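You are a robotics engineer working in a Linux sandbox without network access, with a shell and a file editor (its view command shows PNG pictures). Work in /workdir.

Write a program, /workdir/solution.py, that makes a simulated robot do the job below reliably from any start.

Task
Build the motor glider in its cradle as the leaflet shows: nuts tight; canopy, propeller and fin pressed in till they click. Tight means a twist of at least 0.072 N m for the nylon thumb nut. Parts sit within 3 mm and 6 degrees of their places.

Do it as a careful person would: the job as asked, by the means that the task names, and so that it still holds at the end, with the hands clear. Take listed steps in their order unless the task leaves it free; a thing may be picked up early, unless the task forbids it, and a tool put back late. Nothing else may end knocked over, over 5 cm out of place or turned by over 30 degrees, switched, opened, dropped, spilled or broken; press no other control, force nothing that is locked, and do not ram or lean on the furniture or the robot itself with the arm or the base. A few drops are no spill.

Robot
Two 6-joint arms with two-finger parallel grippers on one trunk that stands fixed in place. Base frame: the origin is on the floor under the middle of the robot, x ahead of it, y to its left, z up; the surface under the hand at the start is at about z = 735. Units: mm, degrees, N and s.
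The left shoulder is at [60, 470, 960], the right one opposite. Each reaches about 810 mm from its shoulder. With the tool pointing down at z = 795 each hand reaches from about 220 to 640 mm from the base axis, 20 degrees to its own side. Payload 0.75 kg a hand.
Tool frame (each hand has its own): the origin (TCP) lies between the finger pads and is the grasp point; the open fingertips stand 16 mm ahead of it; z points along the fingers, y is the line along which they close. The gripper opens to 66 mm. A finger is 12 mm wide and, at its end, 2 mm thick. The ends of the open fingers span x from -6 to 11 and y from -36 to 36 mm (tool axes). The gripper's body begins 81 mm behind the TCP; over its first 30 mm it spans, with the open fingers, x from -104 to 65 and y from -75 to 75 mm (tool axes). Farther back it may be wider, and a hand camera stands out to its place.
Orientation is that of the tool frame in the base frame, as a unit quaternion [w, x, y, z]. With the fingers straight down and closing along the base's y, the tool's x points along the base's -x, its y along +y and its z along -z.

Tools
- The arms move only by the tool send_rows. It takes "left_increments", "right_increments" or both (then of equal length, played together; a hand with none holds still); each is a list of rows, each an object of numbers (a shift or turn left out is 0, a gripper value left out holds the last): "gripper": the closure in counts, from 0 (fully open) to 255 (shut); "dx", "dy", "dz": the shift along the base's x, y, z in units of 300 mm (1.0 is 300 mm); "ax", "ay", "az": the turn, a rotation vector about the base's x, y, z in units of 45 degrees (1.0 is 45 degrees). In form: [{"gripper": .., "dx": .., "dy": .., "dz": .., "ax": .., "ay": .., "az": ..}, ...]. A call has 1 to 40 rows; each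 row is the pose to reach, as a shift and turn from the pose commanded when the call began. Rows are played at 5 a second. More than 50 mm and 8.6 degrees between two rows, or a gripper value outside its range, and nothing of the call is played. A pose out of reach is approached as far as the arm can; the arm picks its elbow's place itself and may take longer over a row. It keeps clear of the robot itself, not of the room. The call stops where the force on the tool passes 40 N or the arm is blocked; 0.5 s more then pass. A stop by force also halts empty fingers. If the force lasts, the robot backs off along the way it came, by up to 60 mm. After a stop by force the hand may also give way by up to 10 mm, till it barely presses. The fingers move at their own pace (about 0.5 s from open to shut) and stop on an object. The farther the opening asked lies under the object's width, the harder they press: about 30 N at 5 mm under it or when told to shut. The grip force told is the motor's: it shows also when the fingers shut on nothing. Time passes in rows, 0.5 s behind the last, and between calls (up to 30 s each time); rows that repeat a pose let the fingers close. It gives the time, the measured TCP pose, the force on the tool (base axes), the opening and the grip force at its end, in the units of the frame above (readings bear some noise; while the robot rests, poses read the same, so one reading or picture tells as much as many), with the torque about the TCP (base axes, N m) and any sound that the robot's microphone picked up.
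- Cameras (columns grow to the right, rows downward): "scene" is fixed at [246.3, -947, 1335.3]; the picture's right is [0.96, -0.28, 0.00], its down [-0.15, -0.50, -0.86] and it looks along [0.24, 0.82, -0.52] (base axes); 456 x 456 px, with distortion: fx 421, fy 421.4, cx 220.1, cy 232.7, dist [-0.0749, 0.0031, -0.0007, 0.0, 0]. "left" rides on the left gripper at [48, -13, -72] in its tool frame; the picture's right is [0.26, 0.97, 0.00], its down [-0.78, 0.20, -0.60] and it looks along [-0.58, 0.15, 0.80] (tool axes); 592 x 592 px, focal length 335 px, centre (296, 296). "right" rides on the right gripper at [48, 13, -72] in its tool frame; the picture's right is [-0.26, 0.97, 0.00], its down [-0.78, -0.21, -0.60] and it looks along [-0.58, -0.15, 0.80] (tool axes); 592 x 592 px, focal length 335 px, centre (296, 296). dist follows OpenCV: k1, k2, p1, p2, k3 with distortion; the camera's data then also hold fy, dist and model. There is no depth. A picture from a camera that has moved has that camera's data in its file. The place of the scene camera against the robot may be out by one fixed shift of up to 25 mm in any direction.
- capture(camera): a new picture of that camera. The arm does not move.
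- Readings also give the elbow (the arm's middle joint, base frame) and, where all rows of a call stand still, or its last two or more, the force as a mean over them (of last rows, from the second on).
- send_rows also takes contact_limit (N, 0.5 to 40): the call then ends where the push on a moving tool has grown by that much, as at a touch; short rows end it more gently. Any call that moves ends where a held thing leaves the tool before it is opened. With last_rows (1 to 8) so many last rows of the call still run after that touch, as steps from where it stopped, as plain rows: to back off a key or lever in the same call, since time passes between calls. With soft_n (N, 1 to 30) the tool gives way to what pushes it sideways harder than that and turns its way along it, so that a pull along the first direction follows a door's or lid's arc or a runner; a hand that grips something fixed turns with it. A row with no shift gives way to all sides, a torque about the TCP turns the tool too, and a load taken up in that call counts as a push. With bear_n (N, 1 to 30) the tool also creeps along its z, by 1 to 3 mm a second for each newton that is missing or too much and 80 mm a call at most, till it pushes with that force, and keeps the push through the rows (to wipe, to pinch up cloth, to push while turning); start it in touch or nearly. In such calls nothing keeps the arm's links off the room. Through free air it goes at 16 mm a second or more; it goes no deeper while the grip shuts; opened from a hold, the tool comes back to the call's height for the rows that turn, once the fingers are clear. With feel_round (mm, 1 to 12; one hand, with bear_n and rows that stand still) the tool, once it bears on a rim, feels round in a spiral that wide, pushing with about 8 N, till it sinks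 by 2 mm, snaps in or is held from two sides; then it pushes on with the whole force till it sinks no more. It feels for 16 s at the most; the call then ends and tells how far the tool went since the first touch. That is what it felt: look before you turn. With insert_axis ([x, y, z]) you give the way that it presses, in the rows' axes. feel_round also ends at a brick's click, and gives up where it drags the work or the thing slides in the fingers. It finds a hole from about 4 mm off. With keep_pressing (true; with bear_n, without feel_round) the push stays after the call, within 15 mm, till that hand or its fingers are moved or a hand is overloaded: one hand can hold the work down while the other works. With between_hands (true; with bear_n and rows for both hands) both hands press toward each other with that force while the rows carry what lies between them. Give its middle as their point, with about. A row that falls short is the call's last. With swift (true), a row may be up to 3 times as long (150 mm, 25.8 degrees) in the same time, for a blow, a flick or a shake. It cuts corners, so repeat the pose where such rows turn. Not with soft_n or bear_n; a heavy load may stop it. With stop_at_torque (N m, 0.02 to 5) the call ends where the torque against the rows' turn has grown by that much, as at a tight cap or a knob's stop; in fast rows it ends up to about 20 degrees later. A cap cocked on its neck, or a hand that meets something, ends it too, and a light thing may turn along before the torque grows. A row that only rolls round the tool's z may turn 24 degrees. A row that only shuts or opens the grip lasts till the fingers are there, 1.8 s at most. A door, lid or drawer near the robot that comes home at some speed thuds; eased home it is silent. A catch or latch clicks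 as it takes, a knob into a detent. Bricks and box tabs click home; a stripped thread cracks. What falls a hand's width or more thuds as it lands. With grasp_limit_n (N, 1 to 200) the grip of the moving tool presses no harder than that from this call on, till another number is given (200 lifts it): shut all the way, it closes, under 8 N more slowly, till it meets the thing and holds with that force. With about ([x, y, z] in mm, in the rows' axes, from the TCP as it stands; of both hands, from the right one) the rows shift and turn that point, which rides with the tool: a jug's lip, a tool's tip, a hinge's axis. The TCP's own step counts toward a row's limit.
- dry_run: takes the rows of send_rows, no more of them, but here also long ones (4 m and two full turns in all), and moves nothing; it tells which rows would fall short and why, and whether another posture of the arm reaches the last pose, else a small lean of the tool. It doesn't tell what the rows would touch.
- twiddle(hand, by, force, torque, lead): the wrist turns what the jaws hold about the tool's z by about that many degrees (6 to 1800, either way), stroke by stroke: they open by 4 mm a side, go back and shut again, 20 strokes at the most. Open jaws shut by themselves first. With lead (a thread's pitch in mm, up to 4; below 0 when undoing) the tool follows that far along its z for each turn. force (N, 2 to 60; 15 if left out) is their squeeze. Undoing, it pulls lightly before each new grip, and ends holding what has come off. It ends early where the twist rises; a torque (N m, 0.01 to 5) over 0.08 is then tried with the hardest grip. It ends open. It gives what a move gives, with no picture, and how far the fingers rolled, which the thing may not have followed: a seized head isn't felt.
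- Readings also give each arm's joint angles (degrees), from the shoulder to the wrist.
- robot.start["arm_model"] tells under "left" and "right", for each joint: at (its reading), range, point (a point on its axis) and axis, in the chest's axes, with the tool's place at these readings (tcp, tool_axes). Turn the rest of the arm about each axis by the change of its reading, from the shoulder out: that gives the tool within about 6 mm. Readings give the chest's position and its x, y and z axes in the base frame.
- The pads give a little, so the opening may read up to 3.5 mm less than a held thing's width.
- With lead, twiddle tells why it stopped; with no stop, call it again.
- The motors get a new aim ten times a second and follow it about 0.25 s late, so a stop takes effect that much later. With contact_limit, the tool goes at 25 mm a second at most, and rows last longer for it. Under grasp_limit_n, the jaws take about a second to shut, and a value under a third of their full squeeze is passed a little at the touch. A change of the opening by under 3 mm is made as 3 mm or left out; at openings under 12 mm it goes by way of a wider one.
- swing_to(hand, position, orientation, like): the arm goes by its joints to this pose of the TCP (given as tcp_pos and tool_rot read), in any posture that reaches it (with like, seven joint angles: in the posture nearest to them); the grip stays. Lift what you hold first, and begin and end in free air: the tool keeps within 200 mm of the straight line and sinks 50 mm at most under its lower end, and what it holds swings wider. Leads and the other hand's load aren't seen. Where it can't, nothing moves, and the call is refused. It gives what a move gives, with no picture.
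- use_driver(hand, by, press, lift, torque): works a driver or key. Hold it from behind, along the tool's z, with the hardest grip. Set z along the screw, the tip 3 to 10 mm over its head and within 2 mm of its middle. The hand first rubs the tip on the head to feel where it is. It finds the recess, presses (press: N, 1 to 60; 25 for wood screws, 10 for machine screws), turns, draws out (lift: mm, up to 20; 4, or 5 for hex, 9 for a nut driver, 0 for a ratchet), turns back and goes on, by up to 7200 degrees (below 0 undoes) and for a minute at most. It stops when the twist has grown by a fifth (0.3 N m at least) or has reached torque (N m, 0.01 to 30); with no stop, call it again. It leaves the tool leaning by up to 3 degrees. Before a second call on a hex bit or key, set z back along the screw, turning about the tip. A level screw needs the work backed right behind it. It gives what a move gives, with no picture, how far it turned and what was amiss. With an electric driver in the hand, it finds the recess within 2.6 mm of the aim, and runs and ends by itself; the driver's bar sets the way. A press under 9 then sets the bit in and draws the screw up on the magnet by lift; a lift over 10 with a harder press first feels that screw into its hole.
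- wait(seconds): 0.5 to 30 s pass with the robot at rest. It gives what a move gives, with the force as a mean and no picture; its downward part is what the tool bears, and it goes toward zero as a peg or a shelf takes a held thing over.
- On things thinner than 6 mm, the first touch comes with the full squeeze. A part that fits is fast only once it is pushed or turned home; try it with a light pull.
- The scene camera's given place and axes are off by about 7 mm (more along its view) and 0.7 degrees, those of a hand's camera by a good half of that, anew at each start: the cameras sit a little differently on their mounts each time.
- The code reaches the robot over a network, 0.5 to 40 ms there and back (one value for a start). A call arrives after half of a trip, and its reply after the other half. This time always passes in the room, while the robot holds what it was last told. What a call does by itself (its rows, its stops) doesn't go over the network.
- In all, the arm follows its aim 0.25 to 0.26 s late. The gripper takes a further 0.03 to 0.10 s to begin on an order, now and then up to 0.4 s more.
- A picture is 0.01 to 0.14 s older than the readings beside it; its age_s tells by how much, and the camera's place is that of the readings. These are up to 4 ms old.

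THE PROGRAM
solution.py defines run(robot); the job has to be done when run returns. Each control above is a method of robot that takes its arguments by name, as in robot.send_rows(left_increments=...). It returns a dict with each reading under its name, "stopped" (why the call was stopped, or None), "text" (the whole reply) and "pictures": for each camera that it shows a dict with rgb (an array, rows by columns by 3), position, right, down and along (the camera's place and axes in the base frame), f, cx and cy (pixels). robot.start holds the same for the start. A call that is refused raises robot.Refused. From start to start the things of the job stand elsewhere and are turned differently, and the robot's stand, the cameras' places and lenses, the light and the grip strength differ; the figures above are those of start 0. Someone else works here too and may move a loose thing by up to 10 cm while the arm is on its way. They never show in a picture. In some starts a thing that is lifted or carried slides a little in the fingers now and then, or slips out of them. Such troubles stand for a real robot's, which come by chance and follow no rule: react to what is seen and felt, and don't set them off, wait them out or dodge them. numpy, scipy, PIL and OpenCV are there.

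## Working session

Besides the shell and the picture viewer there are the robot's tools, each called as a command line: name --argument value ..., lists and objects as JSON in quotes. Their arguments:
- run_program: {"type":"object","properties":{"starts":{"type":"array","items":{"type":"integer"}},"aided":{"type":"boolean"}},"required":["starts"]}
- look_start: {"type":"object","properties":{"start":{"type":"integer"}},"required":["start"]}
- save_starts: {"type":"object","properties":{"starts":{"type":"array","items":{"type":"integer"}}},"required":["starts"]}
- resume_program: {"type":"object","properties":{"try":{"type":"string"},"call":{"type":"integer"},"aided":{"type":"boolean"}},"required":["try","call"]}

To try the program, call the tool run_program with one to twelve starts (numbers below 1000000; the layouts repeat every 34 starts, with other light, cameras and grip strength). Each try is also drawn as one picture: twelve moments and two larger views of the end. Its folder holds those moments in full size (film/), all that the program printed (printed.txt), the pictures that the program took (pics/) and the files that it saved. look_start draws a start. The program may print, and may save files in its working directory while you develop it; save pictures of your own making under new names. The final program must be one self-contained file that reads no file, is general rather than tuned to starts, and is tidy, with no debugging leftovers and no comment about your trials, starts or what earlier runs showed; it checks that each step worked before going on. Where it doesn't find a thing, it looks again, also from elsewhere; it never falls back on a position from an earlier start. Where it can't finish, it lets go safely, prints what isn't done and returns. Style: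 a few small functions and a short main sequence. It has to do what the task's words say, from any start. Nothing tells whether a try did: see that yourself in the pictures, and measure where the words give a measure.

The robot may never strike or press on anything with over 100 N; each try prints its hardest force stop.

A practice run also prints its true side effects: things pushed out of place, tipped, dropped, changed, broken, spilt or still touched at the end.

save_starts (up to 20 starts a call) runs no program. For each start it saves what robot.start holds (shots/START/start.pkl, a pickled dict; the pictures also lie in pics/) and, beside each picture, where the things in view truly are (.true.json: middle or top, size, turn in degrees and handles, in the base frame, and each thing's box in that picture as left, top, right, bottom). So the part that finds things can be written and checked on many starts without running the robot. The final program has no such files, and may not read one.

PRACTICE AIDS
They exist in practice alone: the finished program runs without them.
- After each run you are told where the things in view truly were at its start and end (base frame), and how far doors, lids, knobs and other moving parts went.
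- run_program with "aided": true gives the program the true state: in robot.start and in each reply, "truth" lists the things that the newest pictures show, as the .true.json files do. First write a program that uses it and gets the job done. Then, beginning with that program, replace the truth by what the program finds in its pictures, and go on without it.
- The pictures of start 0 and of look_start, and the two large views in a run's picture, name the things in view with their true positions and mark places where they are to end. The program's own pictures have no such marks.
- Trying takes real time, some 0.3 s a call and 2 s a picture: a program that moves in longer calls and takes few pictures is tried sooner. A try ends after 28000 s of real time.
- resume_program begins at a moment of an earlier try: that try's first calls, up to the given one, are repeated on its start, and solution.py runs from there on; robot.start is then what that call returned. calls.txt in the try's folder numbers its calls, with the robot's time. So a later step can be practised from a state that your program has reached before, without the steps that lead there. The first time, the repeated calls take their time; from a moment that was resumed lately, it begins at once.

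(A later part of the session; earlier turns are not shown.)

```bash
cd /workdir; cat src/b_model.py
```

```text
from a_geom import *  #DEV


# ---------------------------------------------------------------- the kit and the hand
# Each part is drawn as it sits in the finished glider: y toward the nose, z up.

DARK, WHITE, PALE = (-0.33, -0.33, -0.33), (0.8, 0.3, -0.1), (1.0, 0.0, -0.6)
RED, YELLOW, BLUE, ORANGE = (1.0, -0.7, -0.5), (0.6, 0.4, -1.0), (-0.7, -0.5, 0.4), (1.0, -0.2, -0.8)
BOARD_HALF, BOARD_THICKNESS = np.array([195.0, 450.0]), 12.0
GRID = (np.array([-172.27, -123.05, -73.89, -24.84, 24.79, 73.93, 123.11, 172.23]),
        np.array([-422.16, -372.39, -322.61, -272.72, -223.09, -174.15, -124.38, -74.62, -24.89,
                  24.98, 74.73, 124.45, 174.16, 223.79, 272.82, 322.55, 372.27, 422.07]))
DECK, STUDS, STUD_TOP, WING_TOP = 64.0, (50.0, 6.0), 100.0, 89.0
PINCH = np.array([4.2, 0.0, 14.6])


def cylinder(radius, y, low, high, tint=None, count=10):
    return Solid(np.r_[ring(radius, 0, y, low, count), ring(radius, 0, y, high, count)], tint)


def fuselage_shape():
    stations = [(170, 22, 38), (-20, 22.1, 38), (-142.4, 11.1, 44), (-207, 9.1, 46)]
    sections = [np.r_[corners((-w, w), [y], (DECK, keel + 8)), corners((8 - w, w - 8), [y], [keel])] for y, w, keel in stations]
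    turns = np.arange(0, 360, 22.5)
    nose = np.r_[oval(170, 21.1, 37, 71.3, 0.35, turns), oval(185, 20.2, 37.2, 72.7, 0.8, turns), oval(200, 13.5, 42.5, 69.5, 1, turns)]
    saddle = np.r_[corners((-22, 22), (76.6, -22), [DECK]), corners((-20, 20), (76.6, -5), [80])]
    solids = [Solid(np.r_[a, b]) for a, b in zip(sections, sections[1:])] + [Solid(nose, RED), Solid(saddle)]
    solids += [cylinder(2, y, 80, STUD_TOP) for y in STUDS] + [cylinder(2, y, DECK, 68) for y in (-153, -199)]
    rear = [(side * w, y, DECK) for side in (-1, 1) for y, w, _ in stations[1:][::-side]]
    marks = [Mark(rectangle(0, 123.5, DECK, 44.1, 93), WHITE, (1, 3), 1), Mark(rear, WHITE, range(5), 1), Mark(rectangle(0, 160, DECK, 40, 20), WHITE, [2])]
    pockets = [(136, 17, 45), (96, 15, 23), (-39, 11.9, 22.9), (-71, 11.9, 22.9), (-176, 5.6, 26.8)]
    marks += [Mark(rectangle(0, y, DECK, width, length), DARK, wall=-1) for y, width, length in pockets]
    return Shape(solids, marks + [Mark(oval(200, 3.2, 52.8, 59.2, 1, -turns), (-1.0, 0.5, 0.5))])


def blocks(*ranges):
    return Shape([Solid(corners(*block)) for block in ranges])


def canopy_shape():
    arches = [(46, 20.7, 10.4), (33.3, 21.5, 18.9), (5.7, 21.5, 25.3), (-25.4, 21.5, 24.3), (-46, 21.2, 18)]
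    return Shape([Solid(np.vstack([oval(y, w, -h, h, 0.75, np.arange(0, 181, 15)) for y, w, h in arches]), DARK)])


def propeller_shape():
    blade = np.array([(x, 6.1 + side * sweep + skin, side * chord) for x, sweep, chord in ((12, -1.9, 3.8), (29, -1.7, 5.6), (53, -0.25, 2.2))
                      for side in (-1, 1) for skin in (-0.5, 0.5)])
    spinner = lathe([(0, 13), (16.3, 13), (24, 10.7), (30.1, 6.1), (33, 1.5)], 16)
    return Shape([Solid(spinner, WHITE), Solid(lathe([(0, 2), (-9, 2), (-12, 0.8)], 8)), Solid(blade, DARK), Solid(blade * (-1, 1, -1), DARK)])


def tailplane_shape():
    outline = mirrored([(12, 30.1), (79.7, 8.1), (85.9, -2.1), (85.9, -23.9), (77.5, -29)], X[:2])
    marks = [Mark(rectangle(0, 0, 5, 5.6, 26.8), DARK), Mark(rectangle(0, -8, 5, 124.2, 34), (0.0, 0.6, 0.4), (1, 3))]
    return Shape([Solid([(x, y, z) for x, y in outline for z in (0, 5)], PALE)], marks + [Mark(ring(2.25, 0, y, 5, 10), DARK) for y in (-23, 23)])


def fin_shape():
    outline = [(29.7, 16), (-5.4, 77.9), (-12.1, 83.7), (-29.8, 83.7), (-36, 77.6), (-31.9, 16)]
    return Shape([Solid([(x, y, z) for y, z in outline for x in (-2.5, 2.5)], RED), Solid(corners((-2.5, 2.5), (-13, 13), (0, 16)), RED)])


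def wing_shape():
    half = np.array([(16, 40.1, 2.2), (16, 33.8, 7.5), (16, 16.6, 9.5), (16, -38.2, 1.2), (16, 32.3, 0),
                     (218.7, 32.8, 15.5), (218.7, 28.5, 19.7), (218.7, 16.7, 21), (218.7, -21, 14.8), (218.7, 27.4, 14.9),
                     (231, 27.2, 16.8), (231, 15.7, 18.4), (231, -11.1, 14.6)])
    marks = [Mark(ring(2.4, 0, y, 9, 10), DARK) for y in (-22, 22)] + [Mark([(-7, 30, 9), (7, 30, 9), (0, 38, 9)], RED)]
    return Shape([Solid(corners((-16, 16), (-38, 40), (0, 9)), PALE), Solid(half, PALE), Solid(half * (-1, 1, 1), PALE)], marks)


def servo_shape():
    return Shape([Solid(bevelled(11, 22, 20, 1.3), BLUE), cylinder(4.5, -5, 20, 24), Solid(corners((-9, 9), (-7.2, -2.8), (24.3, 25.7)), WHITE)])


def nut_shape():
    body = np.vstack([ring(radius, 0, 0, z) for radius, z in ((6.7, 0), (7.75, 1), (7.75, 11), (6.7, 12))])
    return Shape([Solid(body, ORANGE)], [Mark(ring(2.2, 0, 0, z, 10)[::way], (-1.0, 0.0, 0.3)) for z, way in ((12, 1), (0, -1))])


GROUND = blocks(((-250, 500), (-800, 800), (-60, -BOARD_THICKNESS)), ((-195, 195), (-450, 450), (-BOARD_THICKNESS, 0)))
STANDS = blocks(((-19, 49), (140, 160), (0, 56)), ((-19, 49), (-10, 10), (0, 56)), ((-5, 35), (-208, -188), (0, 46)),
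                ((-5, 35), (-219, -208), (0, 59)), ((-15, 19), (369, 389), (0, 10)), ((89, 111), (-400, -370), (0, 10)))
FUSELAGE, WING = fuselage_shape(), wing_shape()
FUSELAGE_HOME, WING_HOME = pose((15, 0, 0)), pose((-114, 0, 12), (0, 0, 90))
LANDMARKS = Shape([Solid(apply(home, solid.points), solid.tint) for shape, home in ((FUSELAGE, FUSELAGE_HOME), (WING, WING_HOME)) for solid in shape.solids],
                  [Mark(rectangle(0, 0, 0, 384, 894), (-1.0, -0.1, 0.9))] + [mark.at(FUSELAGE_HOME) for mark in FUSELAGE.marks[:3]])
FINGER = (np.array([(-0.8, 0, 15), (-0.8, 1.6, 15), (9.2, 0, 14.3), (9.2, 1.6, 14.3),
                    (-19.1, 5, -36.9), (-19.1, 25.2, -36.9), (20, 5, -39.6), (20, 25.2, -39.6)]),
          np.r_[corners((-21, 19), (5, 26), [-33]), corners((-27, 25), (5, 27), (-41, -55)), corners((-22, 19), (6, 27), [-81])])
PALM = Shape(blocks(((-24, 24), (-75, 75), (-115, -81)), ((24, 50), (-24, 24), (-100, -86)), ((-106, -24), (-26, 26), (-150, -100)),
                    ((-32, 32), (-36, 36), (-230, -115))).solids
             + [Solid([(x, y, z) for x, z in ((56, -72), (67, -83), (57, -95), (45, -84)) for y in (-26, 26)])])
FINGER_CLOUD, PALM_CLOUD = np.r_[Shape([Solid(FINGER[0])]).cloud(2.5), Shape([Solid(FINGER[1])]).cloud(6)], PALM.cloud(8)


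def fingers(gap):
    return Shape([Solid((piece + gap / 2 * Y) * (1, side, 1), tint) for side in (-1, 1) for piece, tint in zip(FINGER, (DARK, None))])


def hand_cloud(gap):
    """Points over the hand in the tool's frame, and the room that each needs beyond the fingertips'."""
    points = np.r_[mirrored(FINGER_CLOUD + gap / 2 * Y, Y), PALM_CLOUD]
    return points, np.clip(-points[:, 2] / 12, 0, 6)
```

```bash
cd /workdir; cat src/c_view.py src/d_arm.py
```

```text
from b_model import *  #DEV


# ---------------------------------------------------------------- pictures

class View:
    """A picture with the pose of its camera and the things that may hide others in it."""

    def __init__(self, picture, camera):
        self.rgb = cv2.GaussianBlur(picture['rgb'].astype('f4'), (0, 0), 0.7)
        self.focal, self.centre = picture['f'], np.array([picture['cx'], picture['cy']]) - 0.5
        self.size = self.rgb.shape[0]
        self.camera = camera

    def project(self, points):
        local = apply(inv(self.camera), points)
        return local[..., :2] / np.maximum(local[..., 2:], 1.0) * self.focal + self.centre

    def rays(self, pixels):
        return unit(np.c_[(pixels - self.centre) / self.focal, np.ones(len(pixels))]) @ self.camera[:3, :3].T

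    def on_level(self, pixels, height):
        rays = self.rays(np.atleast_2d(pixels))
        return self.camera[:3, 3] + rays * ((height - self.camera[2, 3]) / np.minimum(rays[:, 2:], -1e-3))

    def inside(self, pixels, margin):
        return np.all((pixels > margin) & (pixels < self.size - 1 - margin), -1)

    def colours(self, pixels):
        return cv2.remap(self.rgb, pixels.astype('f4'), None, cv2.INTER_LINEAR, borderMode=cv2.BORDER_REPLICATE)

    def depths(self, pixels, shape, frame):
        """For each solid of the shape, how far away it is behind each pixel."""
        eye, rays = apply(inv(frame), self.camera[:3, 3]), self.rays(pixels) @ frame[:3, :3]
        return np.array([solid.hit(eye, rays) for solid in shape.solids])

    def across(self, points, tangents):
        """Pixels of edge points, and the unit steps in the picture that lead outward across the edge."""
        pixels = self.project(points)
        along = unit(self.project(points + 0.1 * tangents) - pixels)
        return pixels, np.c_[-along[:, 1], along[:, 0]]

    def samples(self, shape, frame, others, spacing=4.0):
        """Points on the shape's edges that are in plain sight, in its own frame, with their tangents and tints."""
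        eye, found = apply(inv(frame), self.camera[:3, 3]), [np.zeros((0, 11))]
        for index, item in enumerate(shape.solids + shape.marks):
            for a, b in item.outline(eye) if item.tint is not None else ():
                count = int(min(norm(np.subtract(*self.project(apply(frame, (a, b))))) / spacing + 0.6, 150))
                shares = (np.arange(count)[:, None] + 0.5) / max(count, 1)
                found.append(np.c_[a + shares * (b - a), np.tile(np.r_[unit(b - a), item.tint, index, norm(b - a)], (count, 1))])
        found = np.vstack(found)
        found = found[self.inside(self.project(apply(frame, found[:, :3])), 4) & (apply(inv(self.camera) @ frame, found[:, :3])[:, 2] > 5)]
        pixels, outward = self.across(apply(frame, found[:, :3]), found[:, 3:6] @ frame[:3, :3].T)
        away, owner = norm(found[:, :3] - eye, axis=1), found[:, 9].astype(int)
        keep = self.depths(pixels, shape, frame).min(0) > away - 1.5
        beyond = self.depths(pixels + 2 * outward, shape, frame)
        for index, solid in enumerate(shape.solids):
            alike = [i for i, other in enumerate(shape.solids) if other.tint == solid.tint or other.tint is None]
            keep &= (owner != index) | np.isinf(beyond[alike].min(0))
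        for (other, place), side in itertools.product(others, (-3, 3)):
            keep &= self.depths(pixels + side * outward, other, place).min(0) > away - 0.5
        return found[keep, :3], found[keep, 3:6], found[keep, 6:9]

    def edges(self, pixels, outward, tints, reach):
        """Along each outward step, where the best edge of the right tint lies (nan where there is none)."""
        steps, along = np.arange(-reach - 3, reach + 3.1, 0.5), outward[:, ::-1] * (1, -1)
        lines = pixels[:, None] + steps[:, None] * outward[:, None]
        colours = sum(self.colours(lines + side * along[:, None]) for side in (-1.2, 0, 1.2)) / 3
        logs = np.log(colours + 12)
        contrast = np.einsum('ijk,ik->ij', logs[:, 2:-10] - logs[:, 10:-2], tints)
        slope = norm(colours[:, 6:-4] - colours[:, 4:-6], axis=2)
        before, here, after = slope[:, :-2], slope[:, 1:-1], slope[:, 2:]
        offsets = steps[6:-6]
        score = np.where((here >= before) & (here > after) & (here > 4) & (contrast > 0.1), np.minimum(contrast, 0.7), 0)
        score *= np.exp(-(offsets / reach) ** 2)
        rows, best = np.arange(len(pixels)), score.argmax(1)
        before, here, after = before[rows, best], here[rows, best], after[rows, best]
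        exact = offsets[best] + 0.25 * (after - before) / np.maximum(2 * here - before - after, 1e-6)
        return np.where(score[rows, best] > 0, exact, np.nan)

    def fit(self, shape, frame, doubt, others=(), reaches=(8, 4, 2), about=None):
        """Moves a shape from a guessed pose until its edges lie on the picture's.

        doubt is the guess's covariance for a step about the given point. Returns the pose, its covariance, the number
        of edge points that agree and the number that should be in sight.
        """
        about, guess = frame[:3, 3] if about is None else about, frame
        prior = weight = inv(doubt)
        agree = np.zeros(0, bool)
        for reach in reaches:
            points, tangents, tints = self.samples(shape, frame, others)
            if len(points) < 6:
                return guess, doubt, 0, len(points)
            pixels, outward = self.across(apply(frame, points), tangents @ frame[:3, :3].T)
            offsets = self.edges(pixels, outward, tints, reach)
            seen = np.isfinite(offsets)
            targets = pixels + outward * np.nan_to_num(offsets)[:, None]
            for scale in np.maximum(reach * np.array([1, 0.5, 0.35, 0.25]), 0.6):
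                world, done = apply(frame, points), between(guess, frame, about)
                pixels, local = self.project(world), apply(inv(self.camera), world)
                miss = np.sum((pixels - targets) * outward, 1)
                pull = np.c_[outward, -np.sum(outward * local[:, :2], 1) / local[:, 2]] * self.focal / local[:, 2:] @ self.camera[:3, :3].T
                slopes = np.c_[pull, np.radians(np.cross(world - about - done[:3], pull))]
                trust = seen / (1 + (miss / scale) ** 2) ** 2 / max(reach / 2, 1) ** 2
                weight = slopes.T @ (slopes * trust[:, None]) + prior
                frame = moved(frame, -np.linalg.solve(weight, slopes.T @ (trust * miss) + prior @ done), about + done[:3])
            agree = seen & (np.abs(miss) < 1.2)
        return frame, inv(weight), int(agree.sum()), len(agree)

    def board_mask(self):
        red, green, blue = np.moveaxis(cv2.GaussianBlur(self.rgb, (0, 0), 1.0) + 2, 2, 0)
        return (blue > 1.25 * red) & (blue < 3.4 * red) & (green > 1.1 * red) & (blue > 1.08 * green) & (blue < 1.85 * green) & (blue > 40)

    def grid_lines(self):
        """Pixels on the middle of the board's thin pale lines, and the lines' directions there."""
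        mask = cv2.erode(self.board_mask().astype('u1'), np.ones((9, 9), 'u1')) > 0
        if mask.sum() < 500:
            return np.zeros((0, 2)), np.zeros((0, 2))
        smooth = cv2.GaussianBlur(np.log(self.rgb[..., 0] + self.rgb[..., 1] + 10), (0, 0), 1.2)
        dx, dy = cv2.Sobel(smooth, -1, 1, 0) / 8, cv2.Sobel(smooth, -1, 0, 1) / 8
        xx, xy, yy = [cv2.GaussianBlur(cv2.Sobel(a, -1, i, 1 - i) / 8, (0, 0), 0.6) for a, i in ((dx, 1), (dx, 0), (dy, 0))]
        strength = np.hypot((xx - yy) / 2, xy)
        crest = np.maximum(strength - (xx + yy) / 2, 0) * mask
        cos2, sin2, total = [cv2.GaussianBlur(a * crest, (0, 0), 3) for a in ((yy - xx) / 2, -xy, strength)]
        nx, ny = np.cos(np.arctan2(sin2, cos2) / 2), np.sin(np.arctan2(sin2, cos2) / 2)
        bend = xx * nx * nx + 2 * xy * nx * ny + yy * ny * ny
        shift = -(dx * nx + dy * ny) / np.minimum(bend, -1e-6)
        on = mask & (bend < -3.5 * np.median(np.abs(bend[mask]))) & (np.abs(shift) < 0.55) & (np.hypot(cos2, sin2) > 0.7 * total)
        _, labels, boxes, _ = cv2.connectedComponentsWithStats(cv2.dilate(on.astype('u1'), np.ones((3, 3), 'u1')))
        on &= (np.hypot(boxes[:, 2], boxes[:, 3]) > 14)[labels]
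        return np.argwhere(on)[:, ::-1] + shift[on][:, None] * np.c_[nx[on], ny[on]], np.c_[-ny[on], nx[on]]

    def find_board(self, doubt, hand):
        """Corrects a camera pose that is far off by the outlines of the board and the big things on it.

        Returns the pose's covariance, or None where they don't fit.
        """
        sparse = np.argwhere(np.ones((self.size // 10,) * 2))[:, ::-1] * 10
        sparse = sparse[(self.rays(sparse)[:, 2] < -0.4) & (self.rgb[sparse[:, 1], sparse[:, 0]].max(1) > 60)]
        votes, spots = np.where(self.board_mask()[sparse[:, 1], sparse[:, 0]], 1, -0.5), self.on_level(sparse, 0)
        shifts, eye, tries = np.arange(-250, 251, 5), self.camera[:3, 3], []
        for turn in range(-12, 13, 4):
            turned_spots = (spots - eye) @ rot(turn * Z).T + eye
            on_x, on_y = [1.0 * (np.abs(turned_spots[:, i] + shifts[:, None]) < BOARD_HALF[i]) for i in (0, 1)]
            scores = on_x * votes @ on_y.T
            i, j = np.unravel_index(scores.argmax(), scores.shape)
            tries.append((scores[i, j], np.array([shifts[i], shifts[j], 0, 0, 0, turn])))
        fits, step = [], max(tries, key=lambda entry: entry[0])[1]
        below = apply(inv(moved(self.camera, step)), np.r_[eye[:2] + step[:2], 0])
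        for tilt in ((0, 0), (3, 3), (3, -3), (-3, 3), (-3, -3)):
            camera = moved(self.camera, step)
            camera = moved(camera, np.r_[0, 0, 0, tilt, 0], apply(camera, below))
            frame, sure, agree, expected = self.fit(LANDMARKS, self.camera @ inv(camera), doubt, [hand], (32, 20, 12, 6, 3, 2), eye)
            fits.append((agree, expected, frame, sure))
        agree, expected, frame, sure = max(fits, key=lambda entry: entry[0])
        self.camera = inv(frame) @ self.camera
        return 4 * sure + spread(1, 1, 1, 0.2, 0.2, 0.2) if agree > max(150, 0.55 * expected) else None

    def fit_grid(self, doubt):
        """Refines the camera's pose from the grid; returns the weight of that measurement, or None if there is none."""
        pixels, directions = self.grid_lines()
        steep = self.rays(pixels)[:, 2] < -0.3
        pixels, directions, guess = pixels[steep], directions[steep], self.camera
        if len(pixels) < 100:
            return None
        planes = unit(np.cross(self.rays(pixels), self.rays(pixels + directions)))
        axes = (np.abs(planes[:, 1]) < np.abs(planes[:, 0])).astype(int)
        straight = np.abs(planes[np.arange(len(axes)), axes]) < 0.12
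        pixels, along = pixels[straight], np.eye(3)[axes[straight]]
        for scale in (8, 5, 3, 2, 1, 1, 0.6, 0.6):
            rays, spots = self.rays(pixels), self.on_level(pixels, 0)
            for i, lines in enumerate(GRID):
                spots[:, i] = np.where(along[:, i], spots[:, i], lines[np.abs(spots[:, i, None] - lines).argmin(1)])
            planes = np.cross(spots - self.camera[:3, 3], along)
            gain = self.focal / norm((planes @ self.camera[:3, :3])[:, :2], axis=1) / (rays @ self.camera[:3, 2])
            miss = gain * np.sum(planes * rays, 1)
            slopes = gain[:, None] * np.c_[np.cross(rays, along), np.radians(np.cross(rays, planes))]
            weighted = slopes.T / (1 + (miss / scale) ** 2) ** 2 / 4
            self.camera = moved(self.camera, -np.linalg.solve(weighted @ slopes + inv(doubt) / 4, weighted @ miss + inv(doubt) / 4 @ between(guess, self.camera)))
        agree = np.abs(miss) < 1.2
        return weighted @ slopes + inv(doubt) / 4 if agree.sum() > 80 and agree.mean() > 0.6 else None
from c_view import *  #DEV


# ---------------------------------------------------------------- the arms

UPPER_ARM, FOREARM, HAND = np.array([59.55, 0.0, 300.0]), 300.0, 199.8
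LOWEST, HIGHEST = np.array([-120, -90, 27, -150, 12, -166]), np.array([120, 66, 160, 150, 120, 166])
STICTION = np.array([0.23, 0.42, 0.3, 0.07, 0.07, 0.07])
STIFFNESS = np.radians([43, 265, 227, 78, 37, 10.4]) * 1000
SCATTER = spread(0.3, 0.3, 0.3, 0.15, 0.15, 0.15)


def tool_for(joints):
    """The tool's pose, from the shoulder."""
    upper = rot(joints[0] * Z) @ rot(joints[1] * Y)
    fore = upper @ rot(joints[2] * Y)
    hand = fore @ rot(joints[3] * Z) @ rot(joints[4] * Y) @ rot(joints[5] * Z)
    return pose(upper @ UPPER_ARM + FOREARM * fore[:, 2] + HAND * hand[:, 2], hand)


def joints_for(tools):
    """Joint angles for one or many tool poses; out of reach the arm is stretched toward them."""
    wrist = tools[..., :3, 3] - HAND * tools[..., :3, 2]
    (x, y, z), far, upper, crook = np.moveaxis(wrist, -1, 0), norm(wrist, axis=-1), norm(UPPER_ARM), np.arctan2(*UPPER_ARM[::2])
    waist = np.arctan2(y, x)
    shoulder = np.arctan2(np.hypot(x, y), z) - np.arccos(np.clip((far ** 2 + upper ** 2 - FOREARM ** 2) / (2 * upper * far), -1, 1)) - crook
    elbow = np.arccos(np.clip((far ** 2 - upper ** 2 - FOREARM ** 2) / (2 * upper * FOREARM), -1, 1)) + crook
    (cw, cp), (sw, sp) = np.cos([waist, shoulder + elbow])[..., None], np.sin([waist, shoulder + elbow])[..., None]
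    out, side, up = cw * tools[..., 0, :3] + sw * tools[..., 1, :3], cw * tools[..., 1, :3] - sw * tools[..., 0, :3], tools[..., 2, :3]
    down, along = cp * out - sp * up, sp * out + cp * up
    return np.degrees(np.stack([waist, shoulder, elbow, np.arctan2(side[..., 2], down[..., 2]), np.arccos(np.clip(along[..., 2], -1, 1)),
                                np.arctan2(along[..., 1], -along[..., 0])], -1))


def spare(joints):
    """How far the joints are from the nearest end of their working range."""
    return np.minimum(joints - LOWEST, HIGHEST - joints).min(-1)


def slopes(function, values, about=None):
    """How the pose that a function gives changes with each of its values."""
    here = function(values)
    return np.array([between(here, function(values + step), about) for step in 0.01 * np.eye(len(values))]).T / 0.01


def subdivided(path, shift=32.0, turn=7.0):
    """A path of joint angles in steps that move the tool by no more than these."""
    result = []
    for start, end in zip(path, path[1:]):
        tools = [tool_for(joints) for joints in np.linspace(start, end, 7)]
        steps = np.array([between(a, b) for a, b in zip(tools, tools[1:])])
        count = 6 * max(norm(steps[:, :3], axis=1).max() / shift, norm(steps[:, 3:], axis=1).max() / turn)
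        result += list(np.linspace(start, end, int(count) + 2)[1:])
    return np.array(result)


def camera_of(picture):
    return pose(picture['position'], np.array([picture['right'], picture['down'], picture['along']]).T)


class Arm:
    """One arm with its hand and camera. It learns how its readings differ from where the hand truly is."""

    def __init__(self, robot, side):
        self.robot, self.side = robot, side
        self.shoulder = np.add(robot.start['chest position'], robot.start['arm_model'][side]['point'][1])
        self.errors, self.sightings = np.zeros(18), []
        self.prior = self.error_doubt = spread(40, 40, 8, 0.7, 0.7, 0.7, 0.7, 0.7, 0.7, 3, 3, 3, 1, 1, 1, 0.4, 0.4, 0.4)
        self.read(robot.start)
        self.given_mount = inv(tool_for(self.joints)) @ pose(-self.shoulder) @ camera_of(robot.start['pictures'][side])
        self.mount, self.mount_doubt = self.given_mount, spread(4, 4, 4, 0.4, 0.4, 0.4)
        self.load = self.hold = self.aim = None

    def read(self, reply):
        w, *axis = reply[self.side + '_tool_rot']
        turn = 2 * np.degrees(np.arctan2(norm(axis), w)) * unit(np.array(axis))
        self.joints = joints_for(pose(reply[self.side + '_tcp_pos'] - self.shoulder, turn))
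        self.gap = reply[self.side + '_finger_gap']
        self.force, self.moment = np.array(reply[self.side + '_wrist_force']), np.array(reply[self.side + '_moment'])
        return reply

    def ends(self, errors):
        """What the errors put before and behind the chain of joints."""
        return pose(self.shoulder - (520, 0, 747) + errors[:3], errors[3:6]), pose(errors[12:15], errors[15:])

    def tool_at(self, joints, errors=None):
        errors = self.errors if errors is None else errors
        base, tip = self.ends(errors)
        return base @ tool_for(joints + errors[6:12]) @ tip

    def joints_at(self, tools):
        base, tip = self.ends(self.errors)
        return joints_for(inv(base) @ tools @ inv(tip)) - self.errors[6:12]

    @property
    def tool(self):
        return self.tool_at(self.joints)

    @property
    def hand(self):
        return fingers(self.gap), self.tool

    # ------------------------------------------------------------ seeing

    def camera_slopes(self, joints):
        return slopes(lambda errors: self.tool_at(joints, errors) @ self.mount, self.errors)

    def look(self, picture=None):
        """Takes a picture, and improves the arm's calibration by what it shows of the board."""
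        picture = picture or self.robot.capture(camera=self.side)['pictures'][self.side]
        self.joints = joints_for(pose(-self.shoulder) @ camera_of(picture) @ inv(self.given_mount))
        view, change = View(picture, self.tool @ self.mount), self.camera_slopes(self.joints)
        doubt = change @ self.error_doubt @ change.T + 4 * SCATTER
        if np.diag(doubt)[:3].max() > 5 ** 2 or np.diag(doubt)[3:].max() > 1.2 ** 2:
            doubt = view.find_board(doubt, (fingers(self.gap - 6), self.tool))
        weight = None if doubt is None else view.fit_grid(doubt)
        if weight is not None:
            self.sightings.append([self.joints, view.camera, inv(inv(weight) + SCATTER), change])
            self.calibrate()
        view.camera = self.tool @ self.mount
        return view

    def calibrate(self):
        for _ in range(3):
            total, pull = inv(self.prior), inv(self.prior) @ self.errors
            for index, sighting in enumerate(self.sightings):
                joints, camera, weight, change = sighting
                if len(self.sightings) < 8:
                    change = sighting[3] = self.camera_slopes(joints)
                miss = between(camera, self.tool_at(joints) @ self.mount)
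                if len(self.sightings) > 4:
                    weight = weight / (1 + miss @ weight @ miss / 20)
                total, pull = total + change.T @ weight @ change, pull + change.T @ weight @ miss
            self.error_doubt = inv(total)
            self.errors = self.errors - self.error_doubt @ pull

    def find_fingers(self, view):
        """Measures where the camera sits on the hand."""
        tool, doubt = view.camera @ inv(self.mount), self.mount_doubt
        shifts = np.sqrt(np.diag(doubt)[:2]) * corners((-0.75, 0.75), (-0.75, 0.75), [0])[:, :2]
        fits = [view.fit(fingers(self.gap), tool @ pose((*shift, 0)), turned(doubt, tool), reaches=(14, 8, 4, 2)) for shift in shifts]
        found, doubt, agree, expected = max(fits, key=lambda fit: fit[2])
        if agree > 0.5 * expected:
            self.mount, self.mount_doubt = inv(found) @ view.camera, turned(4 * doubt, inv(tool)) + spread(0.1, 0.1, 0.2, 0.05, 0.05, 0.05)
            self.calibrate()

    # ------------------------------------------------------------ moving

    def step(self, steps, gap=None, **options):
        """Sends shifts and turns from the pose last commanded."""
        rows = [dict(zip(('dx', 'dy', 'dz', 'ax', 'ay', 'az'), step)) for step in (np.array(steps) / (300, 300, 300, 45, 45, 45)).tolist()]
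        for row, opening in zip(rows, np.broadcast_to(gap, len(rows)) if gap is not None else ()):
            row['gripper'] = int(np.clip((66.2 - opening) / 0.2612, 0, 255)) if opening else 255
        reply = self.read(self.robot.send_rows(**{self.side + '_increments': rows}, **options))
        if self.aim is not None:
            self.aim = None if reply['stopped'] else moved(self.aim, steps[-1])
        return reply

    def send(self, aims, gap=None, touching=False, **options):
        """Sends joint angles. In free air the arm is taken to be where it was last sent; in touch its aim is kept track of."""
        start = tool_for(self.joints) if self.aim is None else self.aim
        self.aim = start if touching else None
        return self.step([between(start, tool_for(aim)) for aim in aims], gap, **options)

    def play(self, path, gap=None, **options):
        """Goes through joint angles from where the arm is now, a little ahead of them to overcome friction."""
        lead = STICTION * np.tanh(np.diff(np.vstack([self.joints, path]), axis=0) / 0.1)
        return self.send(np.vstack([path + lead, path[-1] + lead[-1], path[-1]]), gap, **options)

    def follow(self, path, gap=None):
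        """Goes along a path of any length through free air."""
        path = subdivided([self.joints, *path])
        while len(path):
            turns = [norm(rotvec(tool_for(joints) @ inv(tool_for(self.joints)))) for joints in path[:36]]
            count = int(np.sum(np.maximum.accumulate(turns) < 150))
            stopped = self.play(path[:count], gap)['stopped']
            if stopped and 'reach' not in stopped and 'short' not in stopped:
                raise Trouble(stopped)
            path = path[count:]
            path = subdivided([self.joints, *path], 40, 8) if len(path) else path

    def glide(self, goal, gap=None, step=10.0, **options):
        """Goes to a tool pose near by on a straight line."""
        start, change = self.tool, between(self.tool, goal)
        count = int(max(norm(change[:3]) / step, norm(change[3:]) / 5)) + 1
        path = self.joints_at(np.array([moved(start, change * share) for share in np.linspace(0, 1, count + 1)[1:]]))
        path[:, 2] = np.maximum(path[:, 2], 17)
        return self.play(path, gap, **options)

    def close_in(self, goal, straight, way=Z, gap=None):
        """Backs off and comes to a pose, on a straight line for the last stretch.

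        The joints always arrive from the same side, so friction shifts them alike each time and a repeat makes up for it.
        """
        axes = self.ends(self.errors)[0][:3, :3]
        step, way = (between(self.tool, goal).reshape(2, 3) @ axes).ravel(), way @ axes
        aside = rot(self.joints[0] * Z) @ (-9, 8, 14) + 8 * (way - way[2] * Z)
        clear, top = max(straight + step[:3] @ way, 0) * way, step + np.r_[straight * way + aside, 0, 0, 0]
        start = np.r_[clear, 0, 0, 0]
        count = int(max(norm((top - start)[:3]) / 20, norm(top[3:]) / 4)) + 2
        rows = [start] * (1 + int(norm(clear) / 10)) if clear.any() else []
        rows = [row * (index + 1) / len(rows) for index, row in enumerate(rows)] + [*np.linspace(start, top, count)[1:], top, top]
        rows += [top - np.r_[share * aside, 0, 0, 0] for share in (0.3, 0.55, 0.8)]
        rows += [step + np.r_[height * way, 0, 0, 0] for height in np.linspace(straight, 0, int(straight / 3) + 2)]
        self.step(rows, gap)

    def miss(self, goal, point):
        """How far a point that rides with the tool is from its mark at the goal, and how far the tool is turned."""
        return between(goal, self.tool, point)

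    def giving(self, force, point):
        """How far beyond its joint angles the arm must aim to push with a force at a point."""
        return np.degrees(slopes(self.tool_at, self.joints, point)[:3].T @ force) / STIFFNESS

    def push(self, goal, force, point, rows=4):
        """Aims for a pose and beyond it, so that the tool pushes with a force if it is held up there."""
        start = self.joints if self.aim is None else joints_for(self.aim)
        end = self.joints_at(goal) + self.giving(force, point)
        count = max(rows, len(subdivided([start, end], 25, 5)))
        return self.send([*np.linspace(start, end, count + 1)[1:], end], touching=True)

    def relax(self):
        """Takes back whatever the arm aims beyond where it is."""
        if self.aim is not None:
            self.send(subdivided([joints_for(self.aim), self.joints], 15, 3))

    def grip(self, gap, **options):
        self.step([np.zeros(6)], gap, **options)
```

```bash
cd /workdir; cat src/e_kit.py src/f_plan.py src/h_job.py
```

```text
from d_arm import *  #DEV


# ---------------------------------------------------------------- the parts and how to hold them

def pinches(point, axis, width, leans, cost=0.0, skews=(0,)):
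    """Tool poses in a part's frame that close along an axis on a point, each with the width held and a cost."""
    result = []
    for lean, side, skew in itertools.product(leans, (1, -1), skews):
        across = rot(skew * Z) @ axis
        along = rot(lean * across) @ (X if axis[2] else -Z)
        turn = np.c_[np.cross(side * across, along), side * across, along]
        result.append((pose(point - turn @ PINCH, turn), width / np.cos(np.radians(skew)) + abs(skew) / 5, cost + abs(skew) / 5))
    return result


def box_pinches(size, high):
    result = pinches(high * Z, X, size[0], range(-55, 56, 5)) + pinches(high * Z, Y, size[1], range(-55, 56, 5), 0.3)
    return result + [grip for axis, width in zip((X, Y, Z), size) for grip in pinches(size[2] / 2 * Z, axis, width, range(0, 360, 15), 1)]


def rests(shape):
    """The poses in which a shape lies on a level top at the origin, the upright one first."""
    planes, result = ConvexHull(shape.points).equations, []
    heights = -(planes[:, :3] @ shape.middle + planes[:, 3])
    for down in (-Z, X, -X, Y, -Y, Z):
        best = np.argmin(heights + 1000 * (planes[:, :3] @ down < 0.95))
        axis = np.cross(planes[best, :3], -Z)
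        turn = rot(angle(planes[best, :3], -Z) * (unit(axis) if norm(axis) > 1e-6 else Y))
        result.append(pose(heights[best] * Z - turn @ shape.middle, turn))
    return result


class Part:
    """A piece of the kit. Its seat is in the fuselage's frame; it goes in against its way, and over its depth."""

    def __init__(self, name, shape, seat, depth, grips, twins=1, home=None, way=Z, clicks=False):
        self.name, self.shape, self.seat, self.depth, self.way, self.clicks = name, shape, pose(seat), depth, way, clicks
        self.grips, self.widths, self.costs = map(np.array, zip(*grips))
        self.twins = np.array([pose(turn=turn * Z) for turn in np.arange(twins) * 360 / twins])
        self.rests, self.cloud = rests(shape), shape.cloud(6)
        self.frame, self.done = home, False


def kit():
    """The parts in the leaflet's order."""
    leans = range(-55, 56, 5)
    battery, receiver = Shape([Solid(bevelled(16, 44, 20, 1.5), YELLOW)]), Shape([Solid(bevelled(14, 22, 20, 1.5), DARK)])
    parts = [Part('battery', battery, (0, 136, 54), 10, box_pinches((16, 44, 20), 15), 2),
             Part('receiver', receiver, (0, 96, 54), 10, box_pinches((14, 22, 20), 15), 2)]
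    grips = pinches((0, 5, 15), X, 11, range(-55, 11, 5)) + pinches(15 * Z, Y, 22, leans) + box_pinches((11, 22, 20), 15)[92:]
    parts += [Part('servo', servo_shape(), (0, y, 54), 10, grips) for y in (-39, -71)]
    grips = [grip for y in (0, -25, 25) for grip in pinches((0, y, 6), X, 42, leans, abs(y) / 15, (0, -15, 15, -30, 30))]
    parts.append(Part('canopy', canopy_shape(), (0, 123.3, DECK), 3, grips, clicks=True))
    parts.append(Part('propeller', propeller_shape(), (0, 200, 56), 12, pinches((0, 16, -1), X, 26, leans),
                      home=pose((2, 370, 21), 8.5 * Y), way=Y, clicks=True))
    grips = [grip for x in (-45, 45) for grip in pinches((x, -4, -1), Y, 51, leans)]
    parts.append(Part('tailplane', tailplane_shape(), (0, -176, DECK), 4, grips, home=pose((20, -285, 10))))
    parts.append(Part('fin', fin_shape(), (0, -176, 53), 16, pinches((0, -6, 50), X, 5, leans), home=pose((100, -385, 0)), clicks=True))
    grips = [grip for x in (-185, 185) for grip in pinches((x, 5, 9), Y, 59, leans)]
    parts.append(Part('wing', WING, (0, 28, 80), 20, grips, home=WING_HOME))
    grips = pinches(7.5 * Z, X, 15.5, range(-135, 136, 5)) + pinches(6 * Z, Z, 12, range(0, 360, 15), 1)
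    return parts + [Part('nut', nut_shape(), (0, y, WING_TOP), 11, grips, 24) for y in STUDS]
from e_kit import *  #DEV


# ---------------------------------------------------------------- planning

class Bench:
    """The arms and what is known of the things on the table."""

    def __init__(self, robot):
        self.arms = [Arm(robot, side) for side in ('left', 'right')]
        self.parts, self.fuselage = kit(), FUSELAGE_HOME

    def things(self, but=None):
        loads = [arm.load for arm in self.arms]
        lying = [(part.shape, part.frame) for part in self.parts if part is not but and part not in loads and part.frame is not None]
        return [(GROUND, pose()), (STANDS, pose()), (FUSELAGE, self.fuselage)] + lying

    def room(self, points, slack, but=None):
        """The least room between some points and the things."""
        return min(shape.distance(apply(inv(frame), points), slack) for shape, frame in self.things(but))

    def opening(self, part, frame, grip):
        """How far the fingers can open round a part in a grip without touching anything, or None."""
        tool, width = frame @ part.grips[grip], part.widths[grip]
        points, slack = hand_cloud(width + 1.5)
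        if part.shape.distance(apply(part.grips[grip], points), 0 * slack) < 0 or self.room(apply(tool, points), slack, part) < 1:
            return None
        for gap in np.minimum(width + np.array([22, 14, 7]), 66):
            points, slack = hand_cloud(gap)
            if self.room(apply(tool, points), slack, part) > (gap - width) / 8:
                return gap
        return None

    def hold_costs(self, part, frames, way=Z):
        """How awkward each grip is for each arm with the part at each frame; inf where it is out of reach."""
        tools = np.asarray(frames)[:, None] @ part.grips
        leans = np.degrees(np.arccos(np.clip(-tools[..., 2, 2], -1, 1)))
        fair = leans < np.where(tools[..., 2, 0] > 0, 46, 56)
        costs = np.full((len(frames), len(self.arms), len(part.grips)), np.inf)
        for index, arm in enumerate(self.arms):
            left = np.minimum(spare(arm.joints_at(tools[fair])), spare(arm.joints_at(pose(way * (part.depth + 8)) @ tools[fair])))
            costs[:, index][fair] = np.where(left > 0, (leans[fair] / 25) ** 2 + 8 / (np.abs(left) + 4), np.inf)
        return costs + part.costs

    def spots(self, part, count=36):
        """Free places on the board for putting a part down, well spread."""
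        half = norm(part.shape.high - part.shape.low) / 2
        places = corners(np.arange(-175, 130, 15), np.arange(-420, 421, 30), [0])
        things = self.things(part)[1:]
        free = np.min([solid.distance(apply(inv(frame), places + lift * Z)) for shape, frame in things for solid in shape.solids
                       for lift in (8, 50)], 0)
        free = np.minimum(np.minimum(free, 70), (BOARD_HALF - np.abs(places[:, :2])).min(1) + 8) - half
        chosen = []
        for index in np.argsort(-free):
            if free[index] > 6 and all(norm(places[index] - places[other]) > 70 for other in chosen):
                chosen.append(index)
        return places[chosen][:count], 25 / (free[chosen][:count] + 10)

    def chain(self, part, frames, costs, starts, goals):
        """The cheapest way from one of the first frames to one of the last, as (from, to, arm, grip) for each carry."""
        checked = {}
        while True:
            ends = np.where(np.arange(len(frames)) >= len(frames) - goals, 0, np.inf)
            stages = []
            for _ in range(3):
                totals = costs + ends[:, None, None]
                finish = costs + totals.min(0)
                stages.append((totals.argmin(0), finish))
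                ends = np.minimum(ends, finish.min((1, 2)) + 5)
                ends[:starts] = np.inf
            here = int(finish[:starts].min((1, 2)).argmin())
            if np.isinf(finish[here].min()):
                return None
            carries = []
            while here < len(frames) - goals:
                targets, finish = stages.pop()
                arm, grip = np.unravel_index(finish[here].argmin(), finish[here].shape)
                carries.append((here, targets[arm, grip], arm, grip))
                here = targets[arm, grip]
            for node, grip in [(node, grip) for *nodes, _, grip in carries for node in nodes]:
                if (node, grip) not in checked:
                    checked[node, grip] = self.opening(part, frames[node], grip)
                if checked[node, grip] is None:
                    costs[node, :, grip] = np.inf
                    break
            else:
                return carries

    def plan(self, part):
        """The next carry toward a part's seat: the arm, the grip, the frames it goes from and to, and whether it is the last."""
        starts, goals = part.frame @ part.twins, self.fuselage @ part.seat @ part.twins
        first, last = self.hold_costs(part, starts), self.hold_costs(part, goals, part.way)
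        last[:, :, np.abs(part.grips[:, :3, 1]).max(1) < 0.999] = np.inf
        frames, costs = np.r_[starts, goals], np.r_[first, last]
        carries = self.chain(part, frames, costs, len(starts), len(goals))
        for lying in ([part.rests[:1], part.rests[:3]] if carries is None else []):
            places, crowded = self.spots(part)
            stops = np.array([pose(place, turn * Z) @ rest for place in places for turn in range(0, 360, 30) for rest in lying]).reshape(-1, 4, 4)
            middle = self.hold_costs(part, stops) + np.repeat(crowded, 12 * len(lying))[:, None, None]
            frames, costs = np.r_[starts, stops, goals], np.r_[first, middle, last].astype('f4')
            carries = self.chain(part, frames, costs, len(starts), len(goals))
            if carries:
                break
        if carries is None:
            raise Trouble(f'the {part.name} cannot be reached')
        start, end, arm, grip = carries[0]
        return self.arms[arm], grip, frames[start], frames[end], len(carries) == 1

    def route(self, arm, goal, gap):
        """Joint angles that lead to the goal's, over whatever is in the way."""
        points, slack = hand_cloud(gap)
        points = np.r_[points[::4], np.zeros((0, 3)) if arm.load is None else apply(arm.hold, arm.load.cloud)]

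        def room(joints):
            return self.room(apply(arm.tool_at(joints), points), np.zeros(len(points)))

        needed = min(20, room(arm.joints) - 1, room(goal) - 1)
        for lift in (0, 4, 8, 14, 22, 32):
            up = np.array([0, -lift, 0, 0, 0, 0])
            path = [arm.joints + up, goal + up, goal] if lift else [goal]
            over = subdivided([arm.joints + up, goal + up], 15, 6)
            if all(room(joints) > (20 if lift else needed) for joints in over):
                break
        return path

    def travel(self, arm, goal, gap=None):
        """Takes a hand to a pose in free air."""
        joints = np.clip(arm.joints_at(goal), LOWEST - 4, HIGHEST + 4)
        arm.follow(self.route(arm, joints, arm.gap if gap is None else max(gap, arm.gap)), gap)
from f_plan import *  #DEV


# ---------------------------------------------------------------- handling the parts

def screens(bench, arm, but=None):
    """What may hide a part, or the fuselage, from an arm's camera."""
    held = [] if arm.load in (None, but) else [(arm.load.shape, arm.tool @ arm.hold)]
    return bench.things(but)[1:] + [arm.hand] + held


def measure(bench, arm, view, part, reaches=(12, 6, 3, 2)):
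    """Refines where a resting part is; tells whether it is there."""
    middle = apply(part.frame, part.shape.middle)
    frame, _, agree, expected = view.fit(part.shape, part.frame, spread(4, 4, 0.2, 0.3, 0.3, 8), screens(bench, arm, part), reaches, middle)
    note('measure', part.name, agree, expected, between(part.frame, frame, middle))  #DEV
    if agree > max(12, 0.55 * expected):
        part.frame = frame
        return True
    return False


def measure_load(bench, arm, view, doubt):
    """Refines how a part sits in the fingers; tells whether it is there."""
    tool, part = arm.tool, arm.load
    frame, _, agree, expected = view.fit(part.shape, tool @ arm.hold, turned(doubt, tool), screens(bench, arm, part), (10, 5, 3, 2), apply(tool, PINCH))
    note('load', part.name, agree, expected, between(arm.hold, inv(tool) @ frame, PINCH))  #DEV
    if agree > max(12, 0.5 * expected):
        arm.hold = inv(tool) @ frame
        return True
    return False


def measure_fuselage(bench, arm, view, point, sunk=0.3):
    """Refines where the fuselage lies, which has a little play in its cradle and gives under a push."""
    others = [thing for thing in screens(bench, arm) if thing[0] is not FUSELAGE]
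    guess = moved(FUSELAGE_HOME, bench.fuselage[1, 3] * Y)
    frame, _, agree, expected = view.fit(FUSELAGE, guess, spread(0.7, 3, sunk, sunk / 4, 0.5, 0.2), others, (10, 5, 3, 2), point)
    note('fuselage', agree, expected, between(FUSELAGE_HOME, frame, point))  #DEV
    if agree > max(25, 0.6 * expected):
        bench.fuselage = frame
        return True
    return False


def park(bench, arm):
    side = 1 if arm.side == 'left' else -1
    bench.travel(arm, arm.tool_at(np.array([-12 * side, -8, 95, 0, 85, 0])), 66)


def pick(bench, arm, part, grip, frame):
    """Takes a part off the table."""
    part.frame, width = frame, part.widths[grip]
    gap = bench.opening(part, frame, grip)
    rise = apply(frame, part.shape.points)[:, 2].max() - apply(frame @ part.grips[grip], PINCH)[2] + 8
    bench.travel(arm, pose((rise + 10) * Z) @ frame @ part.grips[grip] @ pose(-25 * Z), gap)
    if not measure(bench, arm, arm.look(), part):
        raise Trouble(f'the {part.name} is not where it was')
    arm.close_in(pose((rise + 4) * Z) @ part.frame @ part.grips[grip], 5)
    measure(bench, arm, arm.look(), part)
    goal = part.frame @ part.grips[grip]
    for attempt in range(5):
        arm.close_in(goal, rise)
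        miss = arm.miss(goal, apply(goal, PINCH))
        note('at grip', miss, arm.force)  #DEV
        if norm(miss[:3]) < 1.6 + 0.3 * attempt:
            break
    arm.grip(0)
    note('gripped', arm.gap, width, arm.miss(goal, apply(goal, PINCH)), arm.force)  #DEV
    if not width - 4.5 < arm.gap < width + 3:
        raise Trouble(f'the {part.name} was missed')
    measure(bench, arm, arm.look(), part)
    arm.load, arm.hold = part, inv(arm.tool) @ part.frame
    arm.glide(pose((part.depth + 15) * Z) @ arm.tool)


def hover(bench, arm, part, frame):
    """Brings a held part in front of its seat."""
    part.seat = inv(bench.fuselage) @ frame
    bench.travel(arm, pose(15 * Z) @ holding(bench, arm, part.depth + 15))
    for height in (10, 6):
        view = arm.look()
        measure_load(bench, arm, view, spread(0.7, 0.3, 0.7, 0.3, 1, 0.3))
        measure_fuselage(bench, arm, view, seat_at(bench, part, part.depth)[:3, 3])
        arm.close_in(holding(bench, arm, part.depth + height), 5, part.way)
        note('hover', between(seat_at(bench, part, part.depth + height), arm.tool @ arm.hold))  #DEV


def seat_at(bench, part, height):
    return bench.fuselage @ pose(part.way * height) @ part.seat


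def holding(bench, arm, height):
    """The tool's pose with the held part that far out of its seat."""
    return seat_at(bench, arm.load, height) @ inv(arm.hold)
```

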